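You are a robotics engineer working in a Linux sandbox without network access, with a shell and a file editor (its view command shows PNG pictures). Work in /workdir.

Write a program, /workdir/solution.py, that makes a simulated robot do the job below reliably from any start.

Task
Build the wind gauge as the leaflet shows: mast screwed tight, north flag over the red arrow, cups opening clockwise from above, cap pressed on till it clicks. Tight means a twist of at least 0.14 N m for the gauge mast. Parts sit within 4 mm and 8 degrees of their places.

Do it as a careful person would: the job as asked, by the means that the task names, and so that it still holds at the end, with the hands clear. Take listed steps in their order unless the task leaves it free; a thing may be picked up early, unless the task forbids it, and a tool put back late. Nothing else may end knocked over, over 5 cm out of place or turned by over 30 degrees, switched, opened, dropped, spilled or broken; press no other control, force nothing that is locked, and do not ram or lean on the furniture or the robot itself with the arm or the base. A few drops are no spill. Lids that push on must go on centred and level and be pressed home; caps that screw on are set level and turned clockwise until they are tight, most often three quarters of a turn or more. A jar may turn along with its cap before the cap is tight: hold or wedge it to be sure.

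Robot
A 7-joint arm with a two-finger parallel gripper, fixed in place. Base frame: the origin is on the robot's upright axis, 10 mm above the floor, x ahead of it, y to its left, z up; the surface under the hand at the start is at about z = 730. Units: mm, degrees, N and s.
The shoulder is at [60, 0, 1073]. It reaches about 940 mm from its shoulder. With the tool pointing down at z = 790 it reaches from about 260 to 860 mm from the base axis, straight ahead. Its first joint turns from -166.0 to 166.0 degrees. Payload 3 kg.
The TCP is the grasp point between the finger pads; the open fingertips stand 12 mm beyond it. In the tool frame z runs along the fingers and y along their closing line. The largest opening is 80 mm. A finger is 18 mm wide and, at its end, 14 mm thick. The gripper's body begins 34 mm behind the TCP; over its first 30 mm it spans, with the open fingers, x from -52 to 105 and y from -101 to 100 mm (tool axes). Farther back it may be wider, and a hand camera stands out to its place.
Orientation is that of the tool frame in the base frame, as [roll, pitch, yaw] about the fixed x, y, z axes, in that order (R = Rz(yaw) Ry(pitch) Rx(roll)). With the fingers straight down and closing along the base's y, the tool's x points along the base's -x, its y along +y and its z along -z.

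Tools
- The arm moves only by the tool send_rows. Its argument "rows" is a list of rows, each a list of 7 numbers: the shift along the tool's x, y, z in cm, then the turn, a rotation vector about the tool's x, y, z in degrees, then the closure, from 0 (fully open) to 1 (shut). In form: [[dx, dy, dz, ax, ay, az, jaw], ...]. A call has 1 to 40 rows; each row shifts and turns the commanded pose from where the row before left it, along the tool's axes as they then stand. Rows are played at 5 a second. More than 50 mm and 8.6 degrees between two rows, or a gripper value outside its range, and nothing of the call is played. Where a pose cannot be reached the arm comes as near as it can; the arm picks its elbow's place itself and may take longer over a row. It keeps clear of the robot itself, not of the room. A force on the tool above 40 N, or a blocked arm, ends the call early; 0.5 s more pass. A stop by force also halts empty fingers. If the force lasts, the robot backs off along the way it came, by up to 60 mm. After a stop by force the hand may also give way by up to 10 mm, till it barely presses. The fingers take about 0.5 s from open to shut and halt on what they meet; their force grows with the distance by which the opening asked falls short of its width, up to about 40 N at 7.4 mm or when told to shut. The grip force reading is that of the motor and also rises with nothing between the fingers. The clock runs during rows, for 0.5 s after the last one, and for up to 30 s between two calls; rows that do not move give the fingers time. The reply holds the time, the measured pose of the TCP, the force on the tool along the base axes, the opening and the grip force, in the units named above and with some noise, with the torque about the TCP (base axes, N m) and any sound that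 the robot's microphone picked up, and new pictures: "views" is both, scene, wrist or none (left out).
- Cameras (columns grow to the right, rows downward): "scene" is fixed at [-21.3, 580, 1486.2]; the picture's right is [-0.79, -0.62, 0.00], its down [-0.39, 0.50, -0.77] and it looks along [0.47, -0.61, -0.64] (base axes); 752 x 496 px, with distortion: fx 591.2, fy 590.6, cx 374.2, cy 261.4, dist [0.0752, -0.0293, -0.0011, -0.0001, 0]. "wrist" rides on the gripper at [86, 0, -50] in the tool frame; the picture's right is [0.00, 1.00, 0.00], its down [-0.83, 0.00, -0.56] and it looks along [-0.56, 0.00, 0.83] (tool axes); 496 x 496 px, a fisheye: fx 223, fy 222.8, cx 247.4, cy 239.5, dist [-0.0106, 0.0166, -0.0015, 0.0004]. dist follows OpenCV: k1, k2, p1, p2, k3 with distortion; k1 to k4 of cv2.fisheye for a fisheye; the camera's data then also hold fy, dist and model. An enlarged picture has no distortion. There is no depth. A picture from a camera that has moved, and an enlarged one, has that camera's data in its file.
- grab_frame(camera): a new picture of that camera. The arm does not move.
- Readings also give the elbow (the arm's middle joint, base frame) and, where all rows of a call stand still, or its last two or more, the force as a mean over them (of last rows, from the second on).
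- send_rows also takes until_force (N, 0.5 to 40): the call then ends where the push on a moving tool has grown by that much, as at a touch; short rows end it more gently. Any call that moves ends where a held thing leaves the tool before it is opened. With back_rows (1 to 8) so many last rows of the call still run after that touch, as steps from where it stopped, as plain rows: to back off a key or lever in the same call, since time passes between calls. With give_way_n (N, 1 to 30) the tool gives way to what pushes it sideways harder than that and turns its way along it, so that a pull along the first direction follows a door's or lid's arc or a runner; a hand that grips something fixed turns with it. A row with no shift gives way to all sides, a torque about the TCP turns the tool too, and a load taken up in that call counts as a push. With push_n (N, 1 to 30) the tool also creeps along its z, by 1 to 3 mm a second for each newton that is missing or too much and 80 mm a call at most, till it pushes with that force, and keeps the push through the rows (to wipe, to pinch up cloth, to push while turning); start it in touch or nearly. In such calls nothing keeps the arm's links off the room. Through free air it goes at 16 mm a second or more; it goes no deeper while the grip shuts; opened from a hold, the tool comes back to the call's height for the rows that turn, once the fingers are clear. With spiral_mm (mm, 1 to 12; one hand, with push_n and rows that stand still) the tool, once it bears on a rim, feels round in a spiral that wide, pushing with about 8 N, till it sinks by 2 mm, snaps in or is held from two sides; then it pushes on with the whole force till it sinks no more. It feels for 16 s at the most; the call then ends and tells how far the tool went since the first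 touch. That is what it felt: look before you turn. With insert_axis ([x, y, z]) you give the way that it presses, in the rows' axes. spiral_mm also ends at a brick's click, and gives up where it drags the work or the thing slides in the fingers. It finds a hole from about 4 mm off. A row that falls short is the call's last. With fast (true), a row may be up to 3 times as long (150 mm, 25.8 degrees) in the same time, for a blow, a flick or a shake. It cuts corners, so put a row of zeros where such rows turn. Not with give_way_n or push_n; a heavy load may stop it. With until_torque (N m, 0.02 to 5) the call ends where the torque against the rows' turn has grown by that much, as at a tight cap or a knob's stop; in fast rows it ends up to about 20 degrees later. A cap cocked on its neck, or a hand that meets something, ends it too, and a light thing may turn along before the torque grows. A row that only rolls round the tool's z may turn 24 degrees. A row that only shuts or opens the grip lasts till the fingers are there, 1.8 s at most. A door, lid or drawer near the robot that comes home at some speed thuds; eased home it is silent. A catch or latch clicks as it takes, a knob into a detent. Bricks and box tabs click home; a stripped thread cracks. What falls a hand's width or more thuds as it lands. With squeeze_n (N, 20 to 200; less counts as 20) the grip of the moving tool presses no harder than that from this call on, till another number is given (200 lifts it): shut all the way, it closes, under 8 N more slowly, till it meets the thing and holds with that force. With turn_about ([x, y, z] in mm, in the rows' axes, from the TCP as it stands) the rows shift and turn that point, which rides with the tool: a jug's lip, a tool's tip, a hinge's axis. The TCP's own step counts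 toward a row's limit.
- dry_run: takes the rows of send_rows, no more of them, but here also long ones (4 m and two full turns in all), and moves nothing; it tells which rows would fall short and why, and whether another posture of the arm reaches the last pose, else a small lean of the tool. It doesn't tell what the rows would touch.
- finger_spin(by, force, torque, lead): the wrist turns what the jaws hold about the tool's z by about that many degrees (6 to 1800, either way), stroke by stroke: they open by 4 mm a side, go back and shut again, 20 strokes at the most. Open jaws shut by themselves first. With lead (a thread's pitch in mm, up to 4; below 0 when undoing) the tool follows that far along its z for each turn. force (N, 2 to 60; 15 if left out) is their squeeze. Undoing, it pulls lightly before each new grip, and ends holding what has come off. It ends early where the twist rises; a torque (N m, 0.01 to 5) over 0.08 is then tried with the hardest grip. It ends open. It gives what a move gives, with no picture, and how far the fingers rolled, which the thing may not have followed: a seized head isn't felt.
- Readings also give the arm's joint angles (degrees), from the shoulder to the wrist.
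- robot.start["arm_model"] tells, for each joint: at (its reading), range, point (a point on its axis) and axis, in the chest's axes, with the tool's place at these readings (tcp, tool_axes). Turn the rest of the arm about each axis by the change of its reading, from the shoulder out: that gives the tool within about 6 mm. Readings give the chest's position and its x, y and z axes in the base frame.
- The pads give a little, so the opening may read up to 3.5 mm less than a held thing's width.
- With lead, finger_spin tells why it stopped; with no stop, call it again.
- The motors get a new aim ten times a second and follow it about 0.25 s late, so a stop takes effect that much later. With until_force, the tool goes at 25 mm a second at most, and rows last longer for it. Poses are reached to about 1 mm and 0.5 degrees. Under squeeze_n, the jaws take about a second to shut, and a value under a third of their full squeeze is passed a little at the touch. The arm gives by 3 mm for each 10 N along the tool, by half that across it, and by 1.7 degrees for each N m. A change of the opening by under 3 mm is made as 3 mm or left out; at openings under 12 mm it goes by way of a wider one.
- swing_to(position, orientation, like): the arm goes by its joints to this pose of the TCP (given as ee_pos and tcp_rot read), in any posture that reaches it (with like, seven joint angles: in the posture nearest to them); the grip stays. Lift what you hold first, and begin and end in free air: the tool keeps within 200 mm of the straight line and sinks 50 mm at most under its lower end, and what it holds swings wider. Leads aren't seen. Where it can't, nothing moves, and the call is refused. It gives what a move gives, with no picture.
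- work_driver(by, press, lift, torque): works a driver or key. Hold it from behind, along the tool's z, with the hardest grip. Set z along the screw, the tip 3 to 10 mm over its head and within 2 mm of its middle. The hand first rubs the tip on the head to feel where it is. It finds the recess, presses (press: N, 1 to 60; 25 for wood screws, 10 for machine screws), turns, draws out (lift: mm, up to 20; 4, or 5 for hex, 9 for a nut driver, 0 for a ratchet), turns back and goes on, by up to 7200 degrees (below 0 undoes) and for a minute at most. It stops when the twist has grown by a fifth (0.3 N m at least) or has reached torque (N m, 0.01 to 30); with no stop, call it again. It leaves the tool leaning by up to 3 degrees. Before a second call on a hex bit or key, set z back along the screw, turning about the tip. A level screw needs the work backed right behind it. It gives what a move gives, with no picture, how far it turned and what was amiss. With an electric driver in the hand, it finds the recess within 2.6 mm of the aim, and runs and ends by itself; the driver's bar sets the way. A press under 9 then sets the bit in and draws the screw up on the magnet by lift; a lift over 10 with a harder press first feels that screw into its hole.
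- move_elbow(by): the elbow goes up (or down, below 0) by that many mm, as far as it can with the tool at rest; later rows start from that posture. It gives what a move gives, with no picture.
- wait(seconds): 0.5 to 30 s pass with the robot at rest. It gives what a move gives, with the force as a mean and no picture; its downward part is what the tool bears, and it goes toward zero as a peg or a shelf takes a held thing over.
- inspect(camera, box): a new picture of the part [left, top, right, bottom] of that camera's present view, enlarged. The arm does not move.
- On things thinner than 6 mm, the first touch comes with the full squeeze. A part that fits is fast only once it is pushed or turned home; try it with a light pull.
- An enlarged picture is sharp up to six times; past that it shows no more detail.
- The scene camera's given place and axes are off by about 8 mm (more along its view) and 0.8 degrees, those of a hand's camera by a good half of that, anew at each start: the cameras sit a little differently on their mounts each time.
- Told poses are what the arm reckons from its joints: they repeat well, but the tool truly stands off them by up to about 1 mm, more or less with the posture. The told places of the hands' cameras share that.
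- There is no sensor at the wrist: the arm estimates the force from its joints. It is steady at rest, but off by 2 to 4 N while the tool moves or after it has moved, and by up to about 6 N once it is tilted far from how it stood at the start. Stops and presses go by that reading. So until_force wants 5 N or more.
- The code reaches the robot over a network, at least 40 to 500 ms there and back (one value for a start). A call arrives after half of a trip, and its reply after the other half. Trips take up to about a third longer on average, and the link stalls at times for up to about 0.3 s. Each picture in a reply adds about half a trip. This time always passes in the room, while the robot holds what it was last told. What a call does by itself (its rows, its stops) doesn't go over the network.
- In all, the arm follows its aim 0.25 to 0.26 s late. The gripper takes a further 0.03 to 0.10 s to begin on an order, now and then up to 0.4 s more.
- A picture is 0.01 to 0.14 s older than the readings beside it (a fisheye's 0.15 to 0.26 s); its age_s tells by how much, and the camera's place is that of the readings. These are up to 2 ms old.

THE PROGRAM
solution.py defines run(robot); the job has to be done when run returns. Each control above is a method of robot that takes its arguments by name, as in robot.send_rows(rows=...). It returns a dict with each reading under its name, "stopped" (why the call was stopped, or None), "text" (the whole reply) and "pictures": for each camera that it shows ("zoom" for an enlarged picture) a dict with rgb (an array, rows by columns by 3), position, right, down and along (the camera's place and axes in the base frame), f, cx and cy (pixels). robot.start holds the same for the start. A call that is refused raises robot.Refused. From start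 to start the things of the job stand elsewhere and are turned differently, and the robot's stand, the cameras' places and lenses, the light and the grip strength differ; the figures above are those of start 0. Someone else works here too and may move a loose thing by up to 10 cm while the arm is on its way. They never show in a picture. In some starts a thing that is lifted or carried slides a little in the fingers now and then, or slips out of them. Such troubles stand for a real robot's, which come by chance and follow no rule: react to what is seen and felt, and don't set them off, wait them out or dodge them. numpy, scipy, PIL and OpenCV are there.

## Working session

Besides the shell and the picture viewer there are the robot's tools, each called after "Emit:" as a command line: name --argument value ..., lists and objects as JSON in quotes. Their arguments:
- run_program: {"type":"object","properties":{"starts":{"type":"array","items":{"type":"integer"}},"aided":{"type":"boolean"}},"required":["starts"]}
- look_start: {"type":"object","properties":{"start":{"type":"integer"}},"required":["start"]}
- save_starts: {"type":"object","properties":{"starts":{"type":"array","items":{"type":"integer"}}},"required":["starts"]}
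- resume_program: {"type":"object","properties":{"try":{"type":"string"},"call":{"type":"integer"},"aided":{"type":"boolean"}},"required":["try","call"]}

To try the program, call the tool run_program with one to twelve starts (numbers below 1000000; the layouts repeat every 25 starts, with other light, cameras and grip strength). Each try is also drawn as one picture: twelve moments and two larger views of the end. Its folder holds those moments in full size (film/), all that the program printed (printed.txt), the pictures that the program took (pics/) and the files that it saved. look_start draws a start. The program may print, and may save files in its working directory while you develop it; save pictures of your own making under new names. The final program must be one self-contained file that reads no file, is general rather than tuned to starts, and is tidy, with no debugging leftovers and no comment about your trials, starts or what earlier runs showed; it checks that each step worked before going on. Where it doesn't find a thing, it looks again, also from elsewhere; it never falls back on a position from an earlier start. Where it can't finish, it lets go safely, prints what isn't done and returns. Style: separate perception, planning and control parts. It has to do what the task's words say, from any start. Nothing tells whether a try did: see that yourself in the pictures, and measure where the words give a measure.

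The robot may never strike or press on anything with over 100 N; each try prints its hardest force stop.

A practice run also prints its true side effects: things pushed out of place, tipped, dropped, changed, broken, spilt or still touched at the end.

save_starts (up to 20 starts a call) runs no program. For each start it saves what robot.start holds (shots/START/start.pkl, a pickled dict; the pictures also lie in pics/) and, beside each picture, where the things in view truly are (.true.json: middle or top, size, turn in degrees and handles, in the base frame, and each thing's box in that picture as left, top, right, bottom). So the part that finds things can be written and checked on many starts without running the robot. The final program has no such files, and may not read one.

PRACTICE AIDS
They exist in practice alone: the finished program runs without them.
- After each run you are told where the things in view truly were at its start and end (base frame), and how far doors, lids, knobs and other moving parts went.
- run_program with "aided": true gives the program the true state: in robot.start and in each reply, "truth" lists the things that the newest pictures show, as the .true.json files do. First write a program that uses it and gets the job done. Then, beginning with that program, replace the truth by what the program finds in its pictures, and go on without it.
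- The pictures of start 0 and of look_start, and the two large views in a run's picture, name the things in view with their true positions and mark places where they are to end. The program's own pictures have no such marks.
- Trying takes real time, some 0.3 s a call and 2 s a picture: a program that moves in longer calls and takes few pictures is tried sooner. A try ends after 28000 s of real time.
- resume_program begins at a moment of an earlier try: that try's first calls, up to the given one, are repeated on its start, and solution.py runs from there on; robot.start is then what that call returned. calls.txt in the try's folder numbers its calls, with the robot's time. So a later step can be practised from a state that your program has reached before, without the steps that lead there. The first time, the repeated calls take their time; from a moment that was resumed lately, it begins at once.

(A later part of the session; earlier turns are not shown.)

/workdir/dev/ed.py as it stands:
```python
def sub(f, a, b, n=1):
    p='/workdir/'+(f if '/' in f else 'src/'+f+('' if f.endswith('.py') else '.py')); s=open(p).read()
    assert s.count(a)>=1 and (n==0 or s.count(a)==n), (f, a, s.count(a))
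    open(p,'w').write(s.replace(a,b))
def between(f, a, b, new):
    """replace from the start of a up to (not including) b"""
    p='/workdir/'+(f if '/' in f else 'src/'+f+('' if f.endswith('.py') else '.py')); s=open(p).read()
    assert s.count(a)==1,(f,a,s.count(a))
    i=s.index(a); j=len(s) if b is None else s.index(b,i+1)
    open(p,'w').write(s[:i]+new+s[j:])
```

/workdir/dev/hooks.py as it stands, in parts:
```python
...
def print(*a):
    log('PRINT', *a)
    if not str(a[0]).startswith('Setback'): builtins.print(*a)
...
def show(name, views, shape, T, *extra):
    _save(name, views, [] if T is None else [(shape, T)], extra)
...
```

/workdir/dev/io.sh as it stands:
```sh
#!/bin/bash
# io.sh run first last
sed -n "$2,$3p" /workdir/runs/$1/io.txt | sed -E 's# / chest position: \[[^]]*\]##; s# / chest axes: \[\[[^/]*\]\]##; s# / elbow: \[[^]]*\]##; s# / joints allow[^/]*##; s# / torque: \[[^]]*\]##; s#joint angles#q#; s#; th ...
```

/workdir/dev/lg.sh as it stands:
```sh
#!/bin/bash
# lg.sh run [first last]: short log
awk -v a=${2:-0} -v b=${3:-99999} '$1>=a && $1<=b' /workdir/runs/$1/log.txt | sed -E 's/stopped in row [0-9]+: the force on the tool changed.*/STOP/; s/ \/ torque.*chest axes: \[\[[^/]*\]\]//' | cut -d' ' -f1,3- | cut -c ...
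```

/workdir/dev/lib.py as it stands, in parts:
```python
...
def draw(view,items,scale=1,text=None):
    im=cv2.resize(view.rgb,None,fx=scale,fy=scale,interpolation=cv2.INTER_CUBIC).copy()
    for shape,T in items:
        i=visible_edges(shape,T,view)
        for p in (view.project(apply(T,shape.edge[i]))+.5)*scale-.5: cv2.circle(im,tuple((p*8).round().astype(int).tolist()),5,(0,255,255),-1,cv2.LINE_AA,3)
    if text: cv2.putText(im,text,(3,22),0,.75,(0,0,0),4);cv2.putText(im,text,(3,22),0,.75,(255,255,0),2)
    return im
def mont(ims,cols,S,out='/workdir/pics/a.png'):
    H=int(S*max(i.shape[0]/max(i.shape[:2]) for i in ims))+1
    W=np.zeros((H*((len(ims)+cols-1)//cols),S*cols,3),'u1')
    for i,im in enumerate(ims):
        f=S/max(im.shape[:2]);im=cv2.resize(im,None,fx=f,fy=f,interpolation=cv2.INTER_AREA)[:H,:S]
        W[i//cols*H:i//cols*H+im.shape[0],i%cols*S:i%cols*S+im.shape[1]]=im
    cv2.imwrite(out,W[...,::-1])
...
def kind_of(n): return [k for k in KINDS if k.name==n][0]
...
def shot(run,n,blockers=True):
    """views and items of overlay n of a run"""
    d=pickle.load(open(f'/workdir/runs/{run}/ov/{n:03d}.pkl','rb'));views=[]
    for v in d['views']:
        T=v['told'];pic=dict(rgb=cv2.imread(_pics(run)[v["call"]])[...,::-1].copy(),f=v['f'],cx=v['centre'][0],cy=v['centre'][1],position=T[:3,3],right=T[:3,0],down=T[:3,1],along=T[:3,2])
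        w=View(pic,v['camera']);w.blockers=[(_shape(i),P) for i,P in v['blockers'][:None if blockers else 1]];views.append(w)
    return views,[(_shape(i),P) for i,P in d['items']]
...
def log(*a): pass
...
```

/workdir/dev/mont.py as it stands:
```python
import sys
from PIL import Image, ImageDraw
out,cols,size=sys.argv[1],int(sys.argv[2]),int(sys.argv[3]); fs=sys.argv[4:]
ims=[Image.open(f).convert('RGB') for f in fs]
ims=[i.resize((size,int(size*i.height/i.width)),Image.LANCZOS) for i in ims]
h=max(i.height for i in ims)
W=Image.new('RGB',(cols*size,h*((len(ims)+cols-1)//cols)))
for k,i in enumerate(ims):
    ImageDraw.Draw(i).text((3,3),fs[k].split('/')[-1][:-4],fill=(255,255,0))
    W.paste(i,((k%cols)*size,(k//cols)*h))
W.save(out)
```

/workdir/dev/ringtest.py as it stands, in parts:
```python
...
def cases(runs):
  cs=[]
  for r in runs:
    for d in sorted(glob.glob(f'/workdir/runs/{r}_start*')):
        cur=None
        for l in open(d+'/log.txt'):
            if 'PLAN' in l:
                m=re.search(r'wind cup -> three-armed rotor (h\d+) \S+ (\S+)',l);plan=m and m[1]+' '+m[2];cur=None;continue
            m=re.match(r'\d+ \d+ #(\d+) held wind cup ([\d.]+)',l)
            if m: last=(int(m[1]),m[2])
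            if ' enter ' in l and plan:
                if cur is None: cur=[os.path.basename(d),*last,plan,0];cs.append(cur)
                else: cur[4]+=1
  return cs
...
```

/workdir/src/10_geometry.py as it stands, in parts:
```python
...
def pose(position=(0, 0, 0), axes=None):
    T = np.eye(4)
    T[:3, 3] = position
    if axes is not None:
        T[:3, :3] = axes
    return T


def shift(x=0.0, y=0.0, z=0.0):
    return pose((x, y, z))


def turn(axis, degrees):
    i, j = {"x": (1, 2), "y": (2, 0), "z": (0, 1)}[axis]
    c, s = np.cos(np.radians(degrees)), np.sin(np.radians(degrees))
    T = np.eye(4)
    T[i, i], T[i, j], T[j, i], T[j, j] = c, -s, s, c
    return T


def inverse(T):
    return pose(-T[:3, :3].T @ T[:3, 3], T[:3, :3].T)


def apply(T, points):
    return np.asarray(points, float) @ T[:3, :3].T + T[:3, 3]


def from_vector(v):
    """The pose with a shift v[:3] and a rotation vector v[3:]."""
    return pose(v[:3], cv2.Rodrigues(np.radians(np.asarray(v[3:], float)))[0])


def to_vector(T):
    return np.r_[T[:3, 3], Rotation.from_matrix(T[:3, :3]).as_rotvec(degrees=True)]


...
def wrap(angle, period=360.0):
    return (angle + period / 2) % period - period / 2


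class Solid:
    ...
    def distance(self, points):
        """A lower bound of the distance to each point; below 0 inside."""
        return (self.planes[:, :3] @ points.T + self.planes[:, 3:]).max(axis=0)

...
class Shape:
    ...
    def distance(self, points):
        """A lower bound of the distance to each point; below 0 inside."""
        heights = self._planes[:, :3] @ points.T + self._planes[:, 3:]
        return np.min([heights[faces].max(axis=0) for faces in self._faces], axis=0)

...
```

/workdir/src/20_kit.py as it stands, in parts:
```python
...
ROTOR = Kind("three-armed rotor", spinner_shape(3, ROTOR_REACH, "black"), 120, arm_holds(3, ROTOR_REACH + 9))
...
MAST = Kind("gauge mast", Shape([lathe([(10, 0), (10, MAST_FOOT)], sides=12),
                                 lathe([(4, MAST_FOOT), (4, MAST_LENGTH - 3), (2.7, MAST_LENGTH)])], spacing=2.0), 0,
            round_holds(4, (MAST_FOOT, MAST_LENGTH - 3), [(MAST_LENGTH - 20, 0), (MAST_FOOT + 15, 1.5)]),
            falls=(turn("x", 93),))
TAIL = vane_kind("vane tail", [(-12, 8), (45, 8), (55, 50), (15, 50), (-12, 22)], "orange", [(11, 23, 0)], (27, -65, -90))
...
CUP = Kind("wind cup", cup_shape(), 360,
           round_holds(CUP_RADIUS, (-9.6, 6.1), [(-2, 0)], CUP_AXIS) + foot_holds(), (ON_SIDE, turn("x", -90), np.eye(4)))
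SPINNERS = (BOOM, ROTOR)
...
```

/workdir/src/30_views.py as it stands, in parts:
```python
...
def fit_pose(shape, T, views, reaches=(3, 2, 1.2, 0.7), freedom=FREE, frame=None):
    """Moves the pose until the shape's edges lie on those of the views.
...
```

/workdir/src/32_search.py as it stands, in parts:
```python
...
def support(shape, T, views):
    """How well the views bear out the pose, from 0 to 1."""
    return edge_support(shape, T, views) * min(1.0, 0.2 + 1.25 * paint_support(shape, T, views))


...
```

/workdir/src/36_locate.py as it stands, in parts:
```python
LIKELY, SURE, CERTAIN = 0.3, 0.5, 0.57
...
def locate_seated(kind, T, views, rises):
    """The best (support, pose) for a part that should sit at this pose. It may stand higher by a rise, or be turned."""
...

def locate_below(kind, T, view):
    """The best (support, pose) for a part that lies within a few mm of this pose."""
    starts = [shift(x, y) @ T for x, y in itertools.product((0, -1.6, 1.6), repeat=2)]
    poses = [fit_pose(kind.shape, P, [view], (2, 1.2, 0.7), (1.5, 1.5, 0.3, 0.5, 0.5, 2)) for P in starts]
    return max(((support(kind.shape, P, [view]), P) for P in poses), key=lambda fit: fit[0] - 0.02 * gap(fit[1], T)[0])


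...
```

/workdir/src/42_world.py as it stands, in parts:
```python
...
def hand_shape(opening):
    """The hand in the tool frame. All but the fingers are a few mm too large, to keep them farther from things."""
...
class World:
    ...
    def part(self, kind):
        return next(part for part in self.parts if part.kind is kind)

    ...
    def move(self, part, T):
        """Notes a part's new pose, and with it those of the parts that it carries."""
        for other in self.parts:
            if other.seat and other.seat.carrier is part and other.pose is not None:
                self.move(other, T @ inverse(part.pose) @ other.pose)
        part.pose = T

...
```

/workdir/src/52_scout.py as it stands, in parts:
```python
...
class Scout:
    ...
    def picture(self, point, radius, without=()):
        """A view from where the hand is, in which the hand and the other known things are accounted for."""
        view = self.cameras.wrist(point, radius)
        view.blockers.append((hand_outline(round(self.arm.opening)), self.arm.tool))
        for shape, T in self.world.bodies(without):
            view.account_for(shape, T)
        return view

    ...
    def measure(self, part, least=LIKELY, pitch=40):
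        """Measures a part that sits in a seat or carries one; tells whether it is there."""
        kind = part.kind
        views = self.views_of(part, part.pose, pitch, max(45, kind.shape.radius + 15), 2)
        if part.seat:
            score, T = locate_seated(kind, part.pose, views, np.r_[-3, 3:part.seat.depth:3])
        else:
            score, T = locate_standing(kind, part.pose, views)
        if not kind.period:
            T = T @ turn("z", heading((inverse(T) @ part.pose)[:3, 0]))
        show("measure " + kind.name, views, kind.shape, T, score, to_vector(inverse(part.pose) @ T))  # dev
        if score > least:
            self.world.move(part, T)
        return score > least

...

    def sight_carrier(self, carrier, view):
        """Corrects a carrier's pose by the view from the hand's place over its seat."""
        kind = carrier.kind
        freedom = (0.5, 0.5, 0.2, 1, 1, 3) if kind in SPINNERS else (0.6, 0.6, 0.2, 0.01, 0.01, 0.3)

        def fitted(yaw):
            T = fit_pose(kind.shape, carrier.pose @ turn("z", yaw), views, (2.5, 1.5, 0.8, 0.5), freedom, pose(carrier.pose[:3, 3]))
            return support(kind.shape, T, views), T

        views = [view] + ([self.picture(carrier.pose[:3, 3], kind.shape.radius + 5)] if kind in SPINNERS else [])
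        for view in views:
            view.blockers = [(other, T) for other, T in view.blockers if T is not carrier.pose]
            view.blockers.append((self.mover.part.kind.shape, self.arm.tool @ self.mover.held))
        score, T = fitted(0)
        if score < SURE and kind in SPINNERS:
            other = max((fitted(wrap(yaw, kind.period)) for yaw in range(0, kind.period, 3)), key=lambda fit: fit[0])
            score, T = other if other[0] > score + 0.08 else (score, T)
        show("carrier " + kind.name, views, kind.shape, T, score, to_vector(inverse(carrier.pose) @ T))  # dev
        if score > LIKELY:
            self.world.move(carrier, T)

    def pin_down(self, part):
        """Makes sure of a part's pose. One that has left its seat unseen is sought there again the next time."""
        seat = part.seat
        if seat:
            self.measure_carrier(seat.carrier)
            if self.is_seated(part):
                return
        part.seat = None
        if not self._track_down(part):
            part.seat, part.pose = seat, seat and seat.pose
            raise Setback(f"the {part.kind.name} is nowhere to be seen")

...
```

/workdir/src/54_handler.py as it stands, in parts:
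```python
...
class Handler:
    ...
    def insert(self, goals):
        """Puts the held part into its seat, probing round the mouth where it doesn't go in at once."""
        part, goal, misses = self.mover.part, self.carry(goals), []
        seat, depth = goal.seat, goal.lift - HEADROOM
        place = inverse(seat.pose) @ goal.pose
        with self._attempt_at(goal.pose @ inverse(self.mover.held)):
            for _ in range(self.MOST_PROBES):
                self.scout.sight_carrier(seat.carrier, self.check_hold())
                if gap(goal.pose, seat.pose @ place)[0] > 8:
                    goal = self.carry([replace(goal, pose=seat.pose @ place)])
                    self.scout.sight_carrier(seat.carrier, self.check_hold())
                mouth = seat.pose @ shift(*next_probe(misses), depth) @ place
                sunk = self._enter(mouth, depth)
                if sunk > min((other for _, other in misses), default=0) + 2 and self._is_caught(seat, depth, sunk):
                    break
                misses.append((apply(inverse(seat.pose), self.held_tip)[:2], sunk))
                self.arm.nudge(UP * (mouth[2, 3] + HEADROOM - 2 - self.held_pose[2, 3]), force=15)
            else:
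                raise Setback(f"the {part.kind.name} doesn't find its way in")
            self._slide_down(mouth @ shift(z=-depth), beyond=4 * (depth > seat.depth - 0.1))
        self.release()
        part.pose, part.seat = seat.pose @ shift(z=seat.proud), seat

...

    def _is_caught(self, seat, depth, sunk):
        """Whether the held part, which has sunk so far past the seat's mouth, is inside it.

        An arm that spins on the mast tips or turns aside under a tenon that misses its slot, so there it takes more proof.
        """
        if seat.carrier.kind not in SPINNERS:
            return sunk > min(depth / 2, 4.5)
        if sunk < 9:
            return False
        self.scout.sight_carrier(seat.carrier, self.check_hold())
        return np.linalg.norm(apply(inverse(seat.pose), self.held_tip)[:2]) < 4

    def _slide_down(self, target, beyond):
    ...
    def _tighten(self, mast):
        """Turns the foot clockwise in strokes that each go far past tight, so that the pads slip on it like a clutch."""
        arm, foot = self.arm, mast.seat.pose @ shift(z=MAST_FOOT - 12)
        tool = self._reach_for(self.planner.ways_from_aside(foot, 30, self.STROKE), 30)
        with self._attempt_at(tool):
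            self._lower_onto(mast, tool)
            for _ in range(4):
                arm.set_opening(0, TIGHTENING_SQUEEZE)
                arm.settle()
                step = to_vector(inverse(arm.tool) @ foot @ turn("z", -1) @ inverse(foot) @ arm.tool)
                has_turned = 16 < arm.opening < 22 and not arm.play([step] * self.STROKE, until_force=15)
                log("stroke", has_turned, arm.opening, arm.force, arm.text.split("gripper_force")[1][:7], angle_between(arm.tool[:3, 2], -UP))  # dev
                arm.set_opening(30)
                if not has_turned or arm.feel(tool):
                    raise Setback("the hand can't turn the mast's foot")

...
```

```bash
cd /workdir && cat > /tmp/t2.py <<'E'
exec(open('/workdir/dev/lib.py').read())
ims=[]
for run,n,j in (('028_start72',163,0),('028_start72',164,1),('028_start72',160,0),('028_start72',160,1),('028_start94',139,0),('028_start94',140,1)):
    views,items=shot(run,n);ims.append(draw(views[j],items,1.5,str(n)))
mont(ims,3,640)
E
python3 /tmp/t2.py; dev/lg.sh 028_start72 1020 1030 | cut -c1-130; dev/lg.sh 028_start94 909 960 | cut -c1-130 | sed 's/three-armed //; s/wind //'
```

```text
1030 #159 examine wind cup 0.72
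1030 PLAN wind cup -> three-armed rotor h7 c2.1 +45>-46 tcp[0.6 8 40.1]
909 #135 examine cup 0.68
909 PLAN cup -> rotor h8 c1.4 -5>+83 tcp[0.1 3.6 38.2]
915 #136 measure rotor 0.84 [0.1 -0.2 -0.2 0 -0.1 -0.1]
920 #137 hover cup 0.58 [0.1 0 0.2 0 0.3 -0]
923 shut 57.80 58.00 [0.1 -0.7 -0.1 0.3 0.1 0.3]
926 #138 held cup 0.66 [-0 0.1 -1 -0.4 -0.6 -0.6] 57.80
932 #139 held cup 0.62 [0.1 -0.1 0.1 0.2 0.1 -0] 56.70
933 #140 carrier rotor 0.74 [-0.1 -0.2 0 0.1 -0.3 0.4]
935 align [-0.5 -0.3 2.2] 0.63 [2.9 5.6 -1.4]
936 enter [0.9 0.9 -5.5] [3.2 5.1 0.2] STOP
939 #141 held cup 0.61 [0.1 -0 0 0.1 -0.1 -0] 56.70
940 #142 carrier rotor 0.65 [-0.3 0.1 -0 -0.6 -0.4 0.8]
943 align [0.2 0.4 3.3] 0.34 [3.5 1.9 -1]
944 enter [0.1 -0.3 -5.6] [3.9 2.9 2.5] STOP
947 #143 held cup 0.65 [0.3 -0 -0.4 0.1 -0.3 -0] 56.70
948 #144 carrier rotor 0.69 [-0.2 0.2 -0 -0.6 -0 0.1]
950 align [0 -0.2 3.4] 0.77 [3.9 3.7 -2.1]
951 enter [0.2 0.1 -5.4] [3.6 4 0.2] STOP
954 #145 held cup 0.66 [0 0 -0 0 0 -0] 56.70
955 #146 carrier rotor 0.70 [-0 -0.1 -0 -0.2 0 0.4]
958 align [-0.3 -0.3 3.2] 0.30 [4.3 3.3 -1.1]
959 enter [0.8 -0.2 -5.5] [2.9 4.2 1.2] STOP
```

View /workdir/pics/a.png

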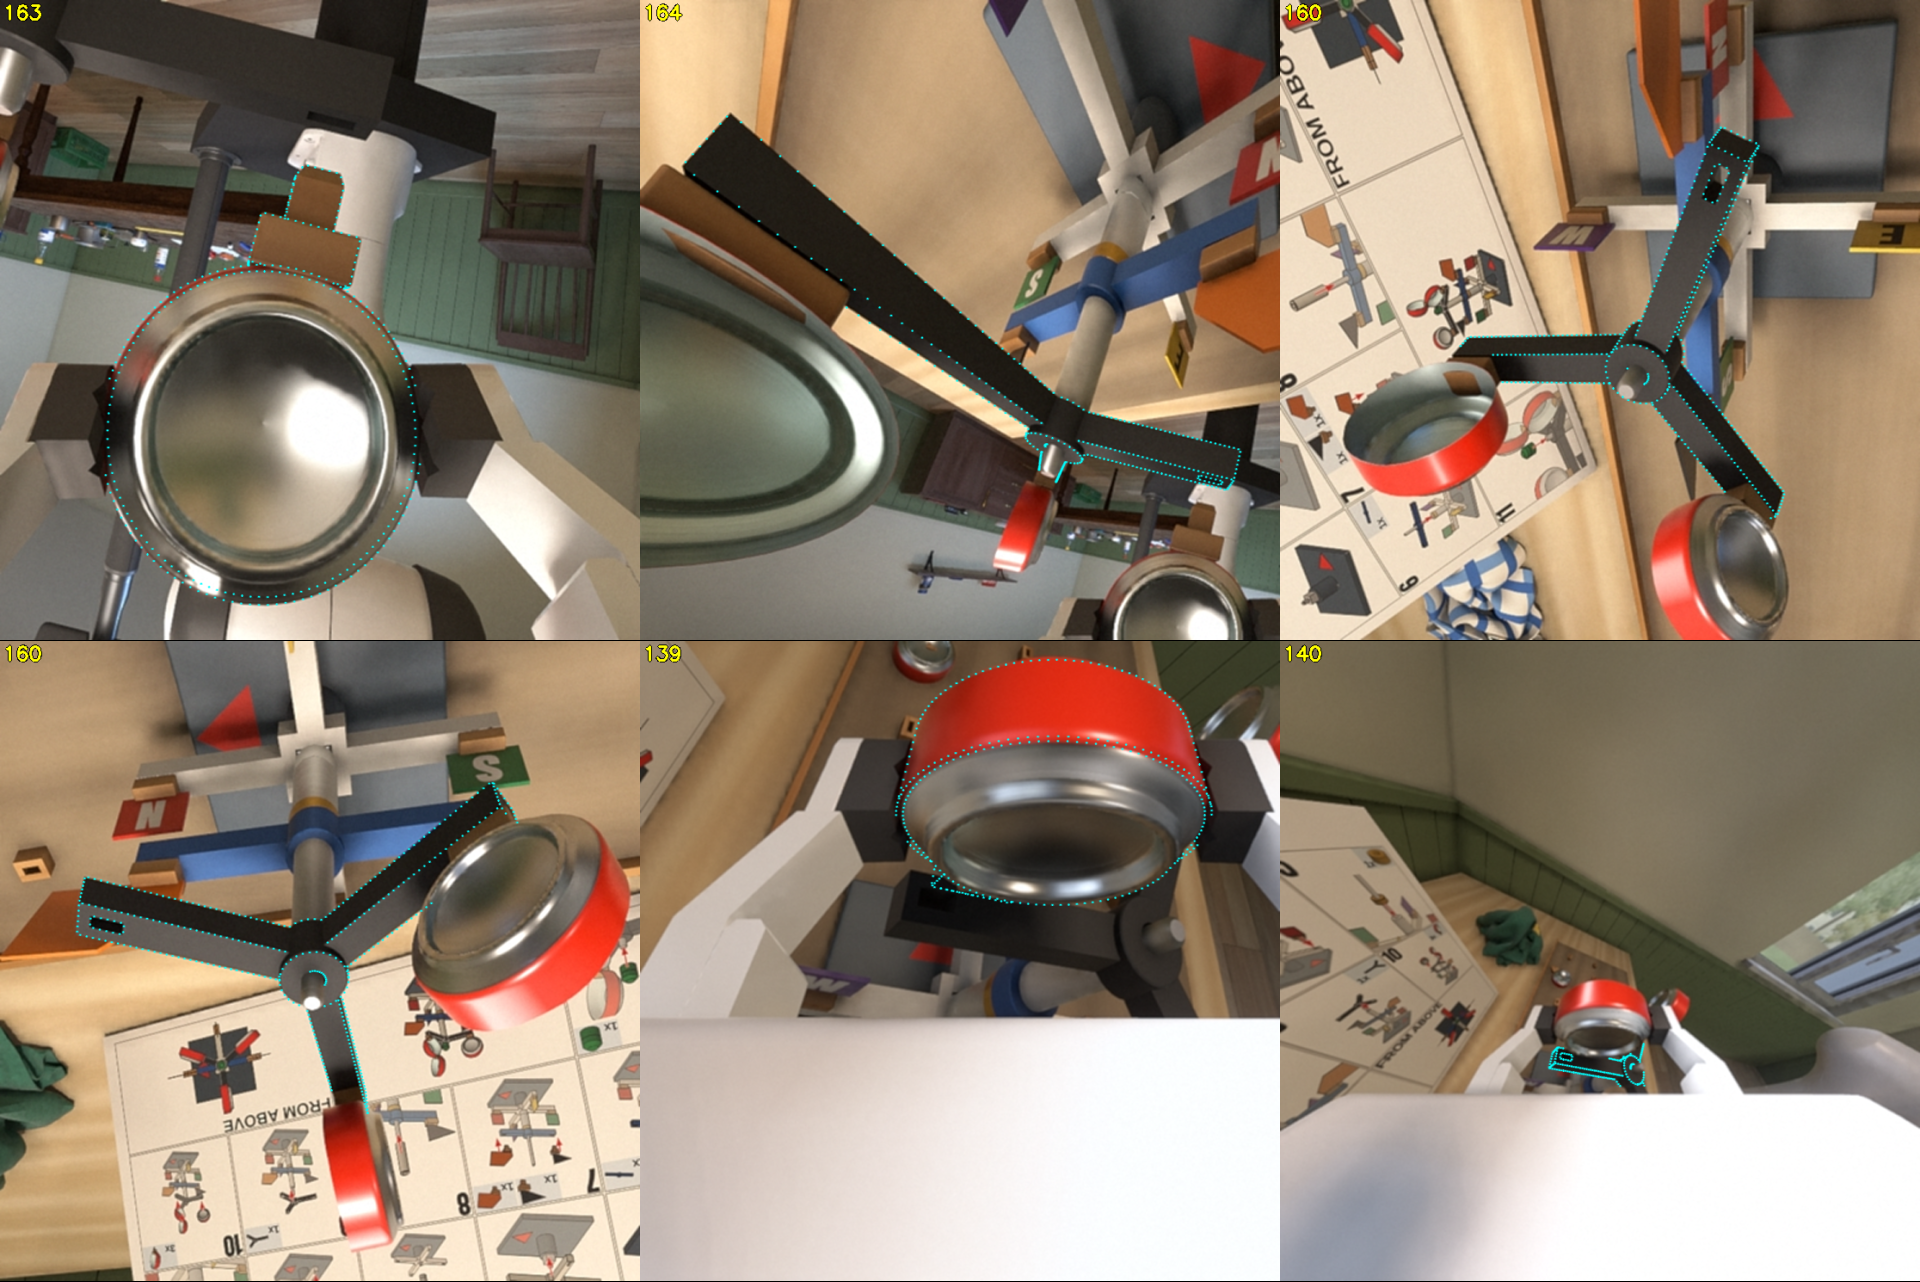

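```bash
cd /workdir && sed -n '/^def hand_solids/,/^class /p;/^def hand_shape/,/^FOREARM/p' src/42_world.py src/40_arm.py | head -70; cat > /tmp/t2.py <<'E'
exec(open('/workdir/dev/lib.py').read())
run='028_start72'
for n in (163,165,167,169):
    views,items=shot(run,n);v=views[0];tool=v.blockers[0][1];H=hand_shape(56)
    for s,P in v.blockers[1:]:
        if s is CUP.shape or s is TAIL.shape or s is ROTOR.shape:
            for dz in (0,-12,-25) if n==163 else (0,):
                loc=apply(inverse(shift(z=dz)@tool)@P,s.cloud);d=H.distance(loc);k=d.argmin()
                if d[k]<25: print(n,dz,'cup' if s is CUP.shape else 'other',round(d[k],1),loc[k])
E
python3 /tmp/t2.py
```

```text
def hand_shape(opening):
    """The hand in the tool frame. All but the fingers are a few mm too large, to keep them farther from things."""
    h = opening / 2
    finger = [tapered((12, span(18), (h, h + 14)), (-6, span(18), (h, h + 15))),
              tapered((-6, span(18), (h + 3, h + 15)), (-23, span(21), (h + 10, h + 27)), (-36, span(21), (h + 10, h + 27)))]
    body = tapered((-33, span(35), span(204)), (-41, span(45), span(210)), (-100, span(68), span(210)), (-128, span(68), span(210)))
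    camera = box((64, 109), span(50), (-93, -30))
    bracket = tapered((-87, (25, 30), span(40)), (-100, (25, 85), span(40)), (-66, (80, 85), span(40)))
    connector = box((-54, -20), span(38), (-88, -45))
    wrist = lathe([(50, -108), (54, -250)], sides=12)
    pilot = box((-70, 70), (20, 92), (-155, -109))
    return Shape(finger + [piece.moved(turn("z", 180)) for piece in finger] + [body, camera, bracket, connector, wrist, pilot])


@functools.lru_cache(maxsize=None)
def hand_outline(opening):
    """What the wrist camera sees of the hand: the fingers and the body."""
    return Shape(hand_shape(opening).solids[:5])


def ring(radius, y):
    return [(x, y, z) for x, z, _ in circle(radius, 0, 12)]


# The arm's links about the wrist's bend, whose axis is y; z runs along the forearm or along the tool.
FOREARM = Shape([Solid(circle(56, -265, 12) + circle(56, -210, 12) + ring(50, 40) + ring(48, 110) + ring(35, 130)),
163 -12 other 24.0 [33.02 21.32 35.84]
163 -25 other 15.1 [24.07 18.61 26.81]
165 0 other 15.7 [24.74 18.68 27.59]
```

```bash
cd /workdir && cat > /tmp/t2.py <<'E'
exec(open('/workdir/dev/lib.py').read())
import re
from multiprocessing import Pool
cs=[]
for d in sorted(glob.glob('/workdir/runs/02[78]_start*')):
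    L=open(d+'/log.txt').read().split('\n');prev=None
    for i,l in enumerate(L):
        m=re.match(r'\d+ \d+ #(\d+) carrier (three-armed rotor|vane boom) ([\d.]+) (.*)',l)
        if m:
            if ' enter ' in L[i-2] and int(L[i].split()[0])-int(L[i-2].split()[0])<=3 and prev: cs.append((os.path.basename(d),int(m[1]),prev,m[2],m[3],m[4],L[i-2].split('enter ')[1][:40],L[i+1].split()[2]))
            prev=int(m[1])
def one(c):
    run,n,prev,name,sc,ch,ent,nxt=c;kind=kind_of(name);views,_=shot(run,n);T0=shot(run,prev)[1][0][1]
    def fitted(S):
        T=fit_pose(kind.shape,T0@S,views,(2.5,1.5,.8,.5),(.5,.5,.2,1,1,3),pose(T0[:3,3]));return support(kind.shape,T,views),T
    s,T=max((fitted(turn('z',y)@turn('x',a)@turn('y',b)) for y in (-6,-3,0,3,6) for a in (-3,0,3) for b in (-3,0,3)),key=lambda f:f[0])
    return '%s %d %s %s %s -> %.2f %s | %s %s'%(run[1:3]+run[9:],n,name[-5:],sc,ch,s,np.round(to_vector(inverse(T0)@T)[3:],1),ent,nxt),s-float(sc),nxt
res=Pool(2).map(one,cs,1);print(len(res))
for r,d,nxt in res:
    if d>.1 or nxt[0]=='#': print(r)
E
timeout 570 python3 /tmp/t2.py
```

```text
105
2751 172 rotor 0.61 [0 0 0 0.4 -0.8 7] -> 0.84 [ 1.8 -1.5  0.8] | [0.2 -1.2 -12.4] [2.3 2.7 -0.5] None #173
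2751 184 rotor 0.52 [0 0.1 0.1 -0.4 -1.2 0.2] -> 0.84 [ 2.3 -1.8  0.1] | [0.1 -1.4 -12.3] [2 -1.4 2.5] None home
2762 153 rotor 0.75 [-0.3 0.5 -0 -0.4 0.8 -1] -> 0.86 [-0.3  3.1 -1.2] | [-0.1 -1.4 -13.6] [-0.9 -2.9 0.6] None home
2768 134  boom 0.65 [-0 -0.3 -0 0.2 0.1 -0.1] -> 0.79 [ 0.2  2.8 -0. ] | [0 -0.7 -12.5] [1.8 -0.3 2.6] None home
2872 104  boom 0.61 [-0.1 0.5 -0 -0.4 -0.4 -0.1] -> 0.77 [ 0.5 -0.4 -1.3] | [0.4 0.6 -13] [1.2 -0.7 1.8] None home
2872 166 rotor 0.52 [0.1 -0 -0 1 0.5 10.2] -> 0.76 [ 4.2 -2.9  0.3] | [0.2 -0.3 -12.5] [0.7 -4.2 2.1] None #167
2881 120  boom 0.63 [0.1 0 -0 0 0.6 -0.2] -> 0.73 [ 0.1  2.5 -0.2] | [0.7 -0.4 -13] [1.4 0.1 -0.3] None home
2881 156 rotor 0.57 [0.1 0.1 -0.1 -0.6 -0.7 -8.6] -> 0.86 [-2.9 -3.4 -0.2] | [-0.6 0.1 -13.7] [-4.8 -0.1 0.4] None #157
2889 120  boom 0.76 [0.1 -0.4 0 0.2 0.2 -0.3] -> 0.76 [ 0.2  0.2 -0.3] | [-0.3 0.2 -12.6] [-0.9 0.7 -0.3] None #121
2889 132  boom 0.68 [0 -0.3 0 0.1 -0 -0.2] -> 0.88 [ 0.2 -2.7 -0.3] | [-0.6 0.7 -12.7] [-2.1 3.1 -0.3] None home
2889 142  boom 0.68 [0.1 0 -0 0 0.8 0.2] -> 0.81 [ 2.7 -3.1  0.2] | [-0 -0.3 -13.4] [-0.6 -0.9 -0.4] None home
2889 193 rotor 0.68 [0 -0.1 -0.1 -1.3 -1.4 -0.2] -> 0.87 [-1.9 -1.8 -0.3] | [-1.4 0.2 -12.6] [2.1 -1.2 -1.3] None home
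2899 155 rotor 0.47 [-0 0.1 -0.2 -0.6 0.7 -0.4] -> 0.90 [-2.5 -2.4  0.2] | [-0.6 -0.5 -13] [4 0.6 -0.1] None home
```

```bash
cd /workdir && dev/lg.sh 028_start89 818 895 | cut -c1-130 | sed 's/three-armed //; s/vane //' | grep -a -v align; python3 dev/mont.py pics/a.png 5 380 runs/028_start89/ov/{117,119,121,123,131}_0.jpg
```

```text
820 #114 measure boom 0.94 [-0 0.1 0.3 -0.1 0.2 0.1]
826 #115 hover pointer 0.90 [0 -0.5 -0 0.1 -0 -0.1]
829 shut 1.60 1.60 [0.1 0.4 -0.9 0.4 -0.1 -0]
832 #116 held pointer 0.81 [-0.3 0.2 -0.6 0.1 -0.4 0.2] 1.60
838 #117 held pointer 0.72 [-1.2 -0 0.5 -0 2.3 0.1] 1.60
839 #118 carrier boom 0.84 [0.1 -0.1 -0 0.1 0 0.3]
843 enter [-0.3 0.2 -12.6] [-0.9 0.7 -0.3] None
845 #119 held pointer 0.85 [-0.4 -0 1 0.5 -5.8 0] 1.60
846 #120 carrier boom 0.76 [0.1 -0.4 0 0.2 0.2 -0.3]
849 #121 held pointer 0.77 [0 -0 -0.4 -0.1 2.7 -0] 1.60
850 #122 carrier boom 0.86 [-0.1 -0.1 -0 -0 -0.3 0.3]
854 enter [0.7 -0.5 -12.6] [1.8 -0.2 0.1] None
857 #123 held pointer 0.81 [-0.4 -0.2 -0.6 -0.3 2.8 0] 1.60
858 #124 carrier boom 0.88 [-0 -0.2 -0 0 -0.1 0.1]
862 enter [-0 0.3 -13.1] [-0.5 0 0.5] None
865 #125 held pointer 0.76 [-0 0.1 -0 -0.1 -0 -0] 1.60
866 #126 carrier boom 0.87 [0 -0 -0 -0.1 0.1 -0.3]
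869 enter [-0.5 0.3 -12.7] [-1.4 1.2 -0.6] None
872 #127 held pointer 0.72 [0.1 0.1 0.1 -0.1 0 -0] 1.60
873 #128 carrier boom 0.83 [0 0.1 -0 -0.1 0.1 1.9]
877 enter [0.5 0.9 -2.9] [-0.1 2.5 1.5] STOP
880 #129 held pointer 0.79 [0.1 -0.1 0.1 -0.1 0 -0] 1.60
881 #130 carrier boom 0.87 [-0 -0.1 -0 0.1 -0 0.3]
884 enter [-0.6 0.7 -12.7] [-2.1 3.1 -0.3] None
886 #131 held pointer 0.82 [0.1 0.2 0.1 0.1 0.1 -0.1] 1.60
887 #132 carrier boom 0.68 [0 -0.3 0 0.1 -0 -0.2]
888 home [-0.6 0.6 -2.4] [-2.3 2.7 1.6] None
```

View /workdir/pics/a.png

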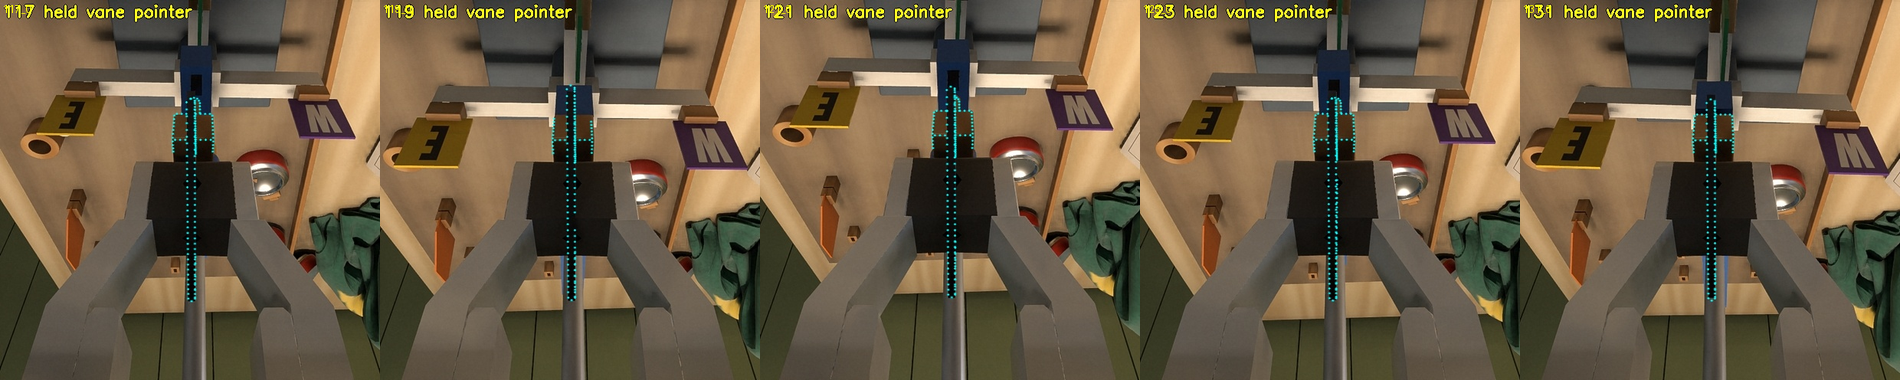

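```bash
cd /workdir && cat > /tmp/e.py <<'E'
exec(open('/workdir/dev/ed.py').read())
sub('54_handler','''                if sunk > min((other for _, other in misses), default=0) + 2 and self._is_caught(seat, depth, sunk):
''','''                if self._is_caught(seat, depth, sunk, misses):
''')
sub('54_handler','def _is_caught(self, seat, depth, sunk):','def _is_caught(self, seat, depth, sunk, misses):')
sub('54_handler','''            return sunk > min(depth / 2, 4.5)
''','''            return sunk > max(min(depth / 2, 4.5), 2 + min((other for _, other in misses), default=0))
''')
sub('54_handler','''        return np.linalg.norm(apply(inverse(seat.pose), self.held_tip)[:2]) < 4
''','''        return np.all(np.abs(apply(inverse(seat.pose), self.held_tip)[:2]) < (6.5, 4))
''')
between('52_scout','''    def sight_carrier(self, carrier, view):''','''    def pin_down(''','''    def sight_carrier(self, carrier, view):
        """Corrects a carrier's pose by the view from the hand's place over its seat."""
        kind = carrier.kind
        views = [view] + ([self.picture(carrier.pose[:3, 3], kind.shape.radius + 5)] if kind in SPINNERS else [])
        for view in views:
            view.blockers = [(other, T) for other, T in view.blockers if T is not carrier.pose]
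            view.blockers.append((self.mover.part.kind.shape, self.arm.tool @ self.mover.held))
        score, T = locate_carrier(kind, carrier.pose, views)
        show("carrier " + kind.name, views, kind.shape, T, score, to_vector(inverse(carrier.pose) @ T))  # dev
        if score > LIKELY:
            self.world.move(carrier, T)

''')
sub('36_locate','''def locate_below(''','''def locate_carrier(kind, T, views):
    """The best (support, pose) for a measured part into which another is being set.

    One that spins on the mast may have turned since, or be tipped by that other part for the time being.
    """
    freedom = (0.5, 0.5, 0.2, 1, 1, 3) if kind in SPINNERS else (0.6, 0.6, 0.2, 0.01, 0.01, 0.3)

    def fitted(yaw, tilt=(0, 0)):
        tipping = from_vector((0, 0, 0, *tilt, 0))
        P = fit_pose(kind.shape, T @ turn("z", yaw) @ tipping, views, (2.5, 1.5, 0.8, 0.5), freedom, pose(T[:3, 3]))
        return support(kind.shape, P, views), P @ inverse(tipping)

    expected = fitted(0)
    if expected[0] > SURE or kind not in SPINNERS:
        return expected
    fits = [fitted(wrap(yaw, kind.period)) for yaw in range(0, kind.period, 3)]
    fits += [fitted(yaw, tilt) for yaw in range(-9, 10, 3) for tilt in itertools.product((-3, 0, 3), repeat=2)]
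    other = max(fits, key=lambda fit: fit[0])
    return other if other[0] > expected[0] + 0.08 else expected


def locate_below(''')
sub('52_scout','''            score, T = locate_seated(kind, part.pose, views, np.r_[-3, 3:part.seat.depth:3])
''','''            is_screwed_down = kind is MAST and part.mounted
            score, T = locate_seated(kind, part.pose, views, () if is_screwed_down else np.r_[-3, 3:part.seat.depth:3])
''')
E
python3 /tmp/e.py; cat > /tmp/t2.py <<'E'
exec(open('/workdir/dev/lib.py').read())
for run,n,prev in (('027_start51',172,170),('028_start72',166,164),('028_start81',156,154),('028_start99',155,153)):
    views,_=shot(run,n);T0=shot(run,prev)[1][0][1];t=time.time();s,T=locate_carrier(ROTOR,T0,views);print(round(s,2),to_vector(inverse(T0)@T),time.time()-t)
views,_=shot('028_start92',272);T0=shot('028_start92',201)[1][0][1]
for r in ((),np.r_[-3,3:20:3]):
    s,T=locate_seated(MAST,T0,views,r);print(round(s,2),to_vector(inverse(T0)@T))
E
python3 /tmp/t2.py; dev/lg.sh 028_start72 1095 1115 | cut -c1-130;  dev/io.sh 028_start72 1096 1108 | cut -c1-250 | sed 's/tcp_rot/r/; s/gripper_force/gf/'
```

```text
0.84 [-0.04  0.1   0.03 -1.25  1.47  0.78] 3.247124433517456
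0.76 [ 0.25  0.05 -0.08  1.19  0.05  0.34] 4.58356499671936
0.86 [ 0.21  0.05  0.01  0.06 -0.42 -0.14] 3.37038516998291
0.9 [0.06 0.02 0.05 0.49 0.63 0.18] 3.4800243377685547
0.64 [-0.01 -0.18 -0.06 -0.04 -0.04 -0.  ]
0.76 [-0.13 -0.28 -2.14 -0.98  0.03 -0.  ]
1095 #176 carrier three-armed rotor 0.69 [0.4 -0.1 -0.1 1.2 -0.1 1.4]
1095 PRINT Setback: the wind cup can't be brought to its place in this grip.
1105 SOUND ['heard: thud']
1096 send_rows {'rows': (1, '[0 0 0 0 0 0]'), 'squeeze_n': 200.0} -> t: 2052.6 / ee_pos: [615.1, 275.6, 1027.5] / r: [-162.4, 43.6, 34.4] / force: [0.5, -2.2, 0.5] / mean force: [0.4, -2.24, 0.47] / opening: 55.9 / gf: 32.3 / q: [17.
1097 send_rows {'rows': (5, '[-14.1 -0 -14.1 0 0 0]'), 'until_force': 9} -> t: 2053.9 / ee_pos: [615.1, 275.6, 1027.5] / r: [-162.4, 43.6, 34.4] / force: [0.4, -2.2, 0.4] / opening: 55.9 / gf: 32.3 / q: [17.2, 63.0, 16.9, 27.4, 0.6, 
1098 send_rows {'rows': (5, '[-14.1 -0 -14.1 0 0 0]'), 'until_force': 9} -> t: 2055.3 / ee_pos: [614.3, 273.1, 1034.8] / r: [-162.4, 43.6, 34.4] / force: [1.0, -1.1, 1.1] / opening: 55.9 / gf: 31.9 / q: [17.4, 63.5, 16.7, 25.3, 0.7, 
1099 send_rows {'rows': (5, '[-14.1 -0 -14.1 0 0 0]'), 'until_force': 9} -> t: 2056.6 / ee_pos: [613.0, 270.8, 1041.9] / r: [-162.8, 43.5, 34.2] / force: [0.5, -0.9, 0.6] / opening: 55.9 / gf: 32.2 / q: [16.2, 59.2, 17.0, 32.4, 0.7, 
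1100 send_rows {'rows': (4, '[-14.1 0 -14.2 0 0 0]'), 'until_force': 9} -> t: 2058.2 / ee_pos: [611.8, 267.1, 1056.1] / r: [-162.8, 43.3, 34.1] / force: [-0.4, -1.0, 1.2] / opening: 55.9 / gf: 31.7 / q: [16.9, 61.2, 16.8, 26.4, 0.7, 
1101 send_rows {'rows': (4, '[-14 0 -14.2 0 0 0]'), 'until_force': 9} -> t: 2059.6 / ee_pos: [611.4, 264.2, 1064.8] / r: [-162.8, 43.1, 34.0] / force: [0.5, -0.3, 0.4] / opening: 55.9 / gf: 32.3 / q: [16.8, 61.2, 17.0, 24.9, 0.5, 138
1102 send_rows {'rows': (4, '[-14 0 -14.3 0 0 0]'), 'until_force': 9} -> t: 2060.8 / ee_pos: [610.3, 262.9, 1070.1] / r: [-162.8, 43.0, 34.0] / force: [-0.8, -0.6, 0.3] / opening: 55.9 / gf: 31.6 / q: [16.1, 59.1, 17.6, 28.1, 0.4, 13
1103 send_rows {'rows': (5, '[-14 0 -14.3 0 0 0]'), 'until_force': 9} -> t: 2062.1 / ee_pos: [609.3, 260.4, 1077.0] / r: [-162.9, 43.0, 34.0] / force: [1.2, -0.5, 0.5] / opening: 55.9 / gf: 31.7 / q: [16.4, 60.0, 17.4, 25.3, 0.5, 139
1104 send_rows {'rows': (5, '[-14 -0 -14.3 0 0 0]'), 'until_force': 9} -> t: 2063.7 / ee_pos: [608.5, 258.0, 1084.8] / r: [-162.9, 42.8, 33.9] / force: [0.9, -1.3, 1.3] / opening: 55.9 / gf: 32.6 / q: [15.5, 58.2, 18.4, 27.7, 0.1, 13
1105 send_rows {'rows': (1, '[0 0 0 0 0 0]'), 'squeeze_n': 200.0} -> t: 2064.8 / ee_pos: [608.4, 258.0, 1084.6] / r: [-162.9, 42.9, 33.9] / force: [0.9, -1.3, 1.3] / mean force: [0.85, -1.28, 1.37] / opening: 66.0 / gf: 0.0 / q: [15.
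1106 send_rows {'rows': (5, '[-17.4 0 -17.9 0 0 0]'), 'until_force': 12} -> t: 2065.9 / ee_pos: [607.4, 256.1, 1090.1] / r: [-162.9, 42.8, 33.8] / force: [0.7, -0.5, 1.0] / opening: 66.0 / gf: 0.0 / q: [15.1, 57.8, 19.3, 27.6, -0.4, 
1107 send_rows {'rows': (5, '[-13.9 -0 -14.4 0 0 0]'), 'until_force': 9} -> t: 2067.3 / ee_pos: [605.7, 253.5, 1096.2] / r: [-162.9, 42.8, 33.9] / force: [1.2, -1.4, 0.5] / opening: 66.0 / gf: 0.1 / q: [15.3, 58.3, 19.4, 25.8, -0.6, 
1108 send_rows {'rows': (5, '[-13.9 0 -14.4 0 0 0]'), 'until_force': 9} -> t: 2068.7 / ee_pos: [604.9, 251.6, 1103.8] / r: [-163.0, 42.6, 33.7] / force: [0.6, -0.4, 0.7] / opening: 66.0 / gf: 0.0 / q: [15.4, 57.7, 18.8, 25.4, -0.1, 1
```

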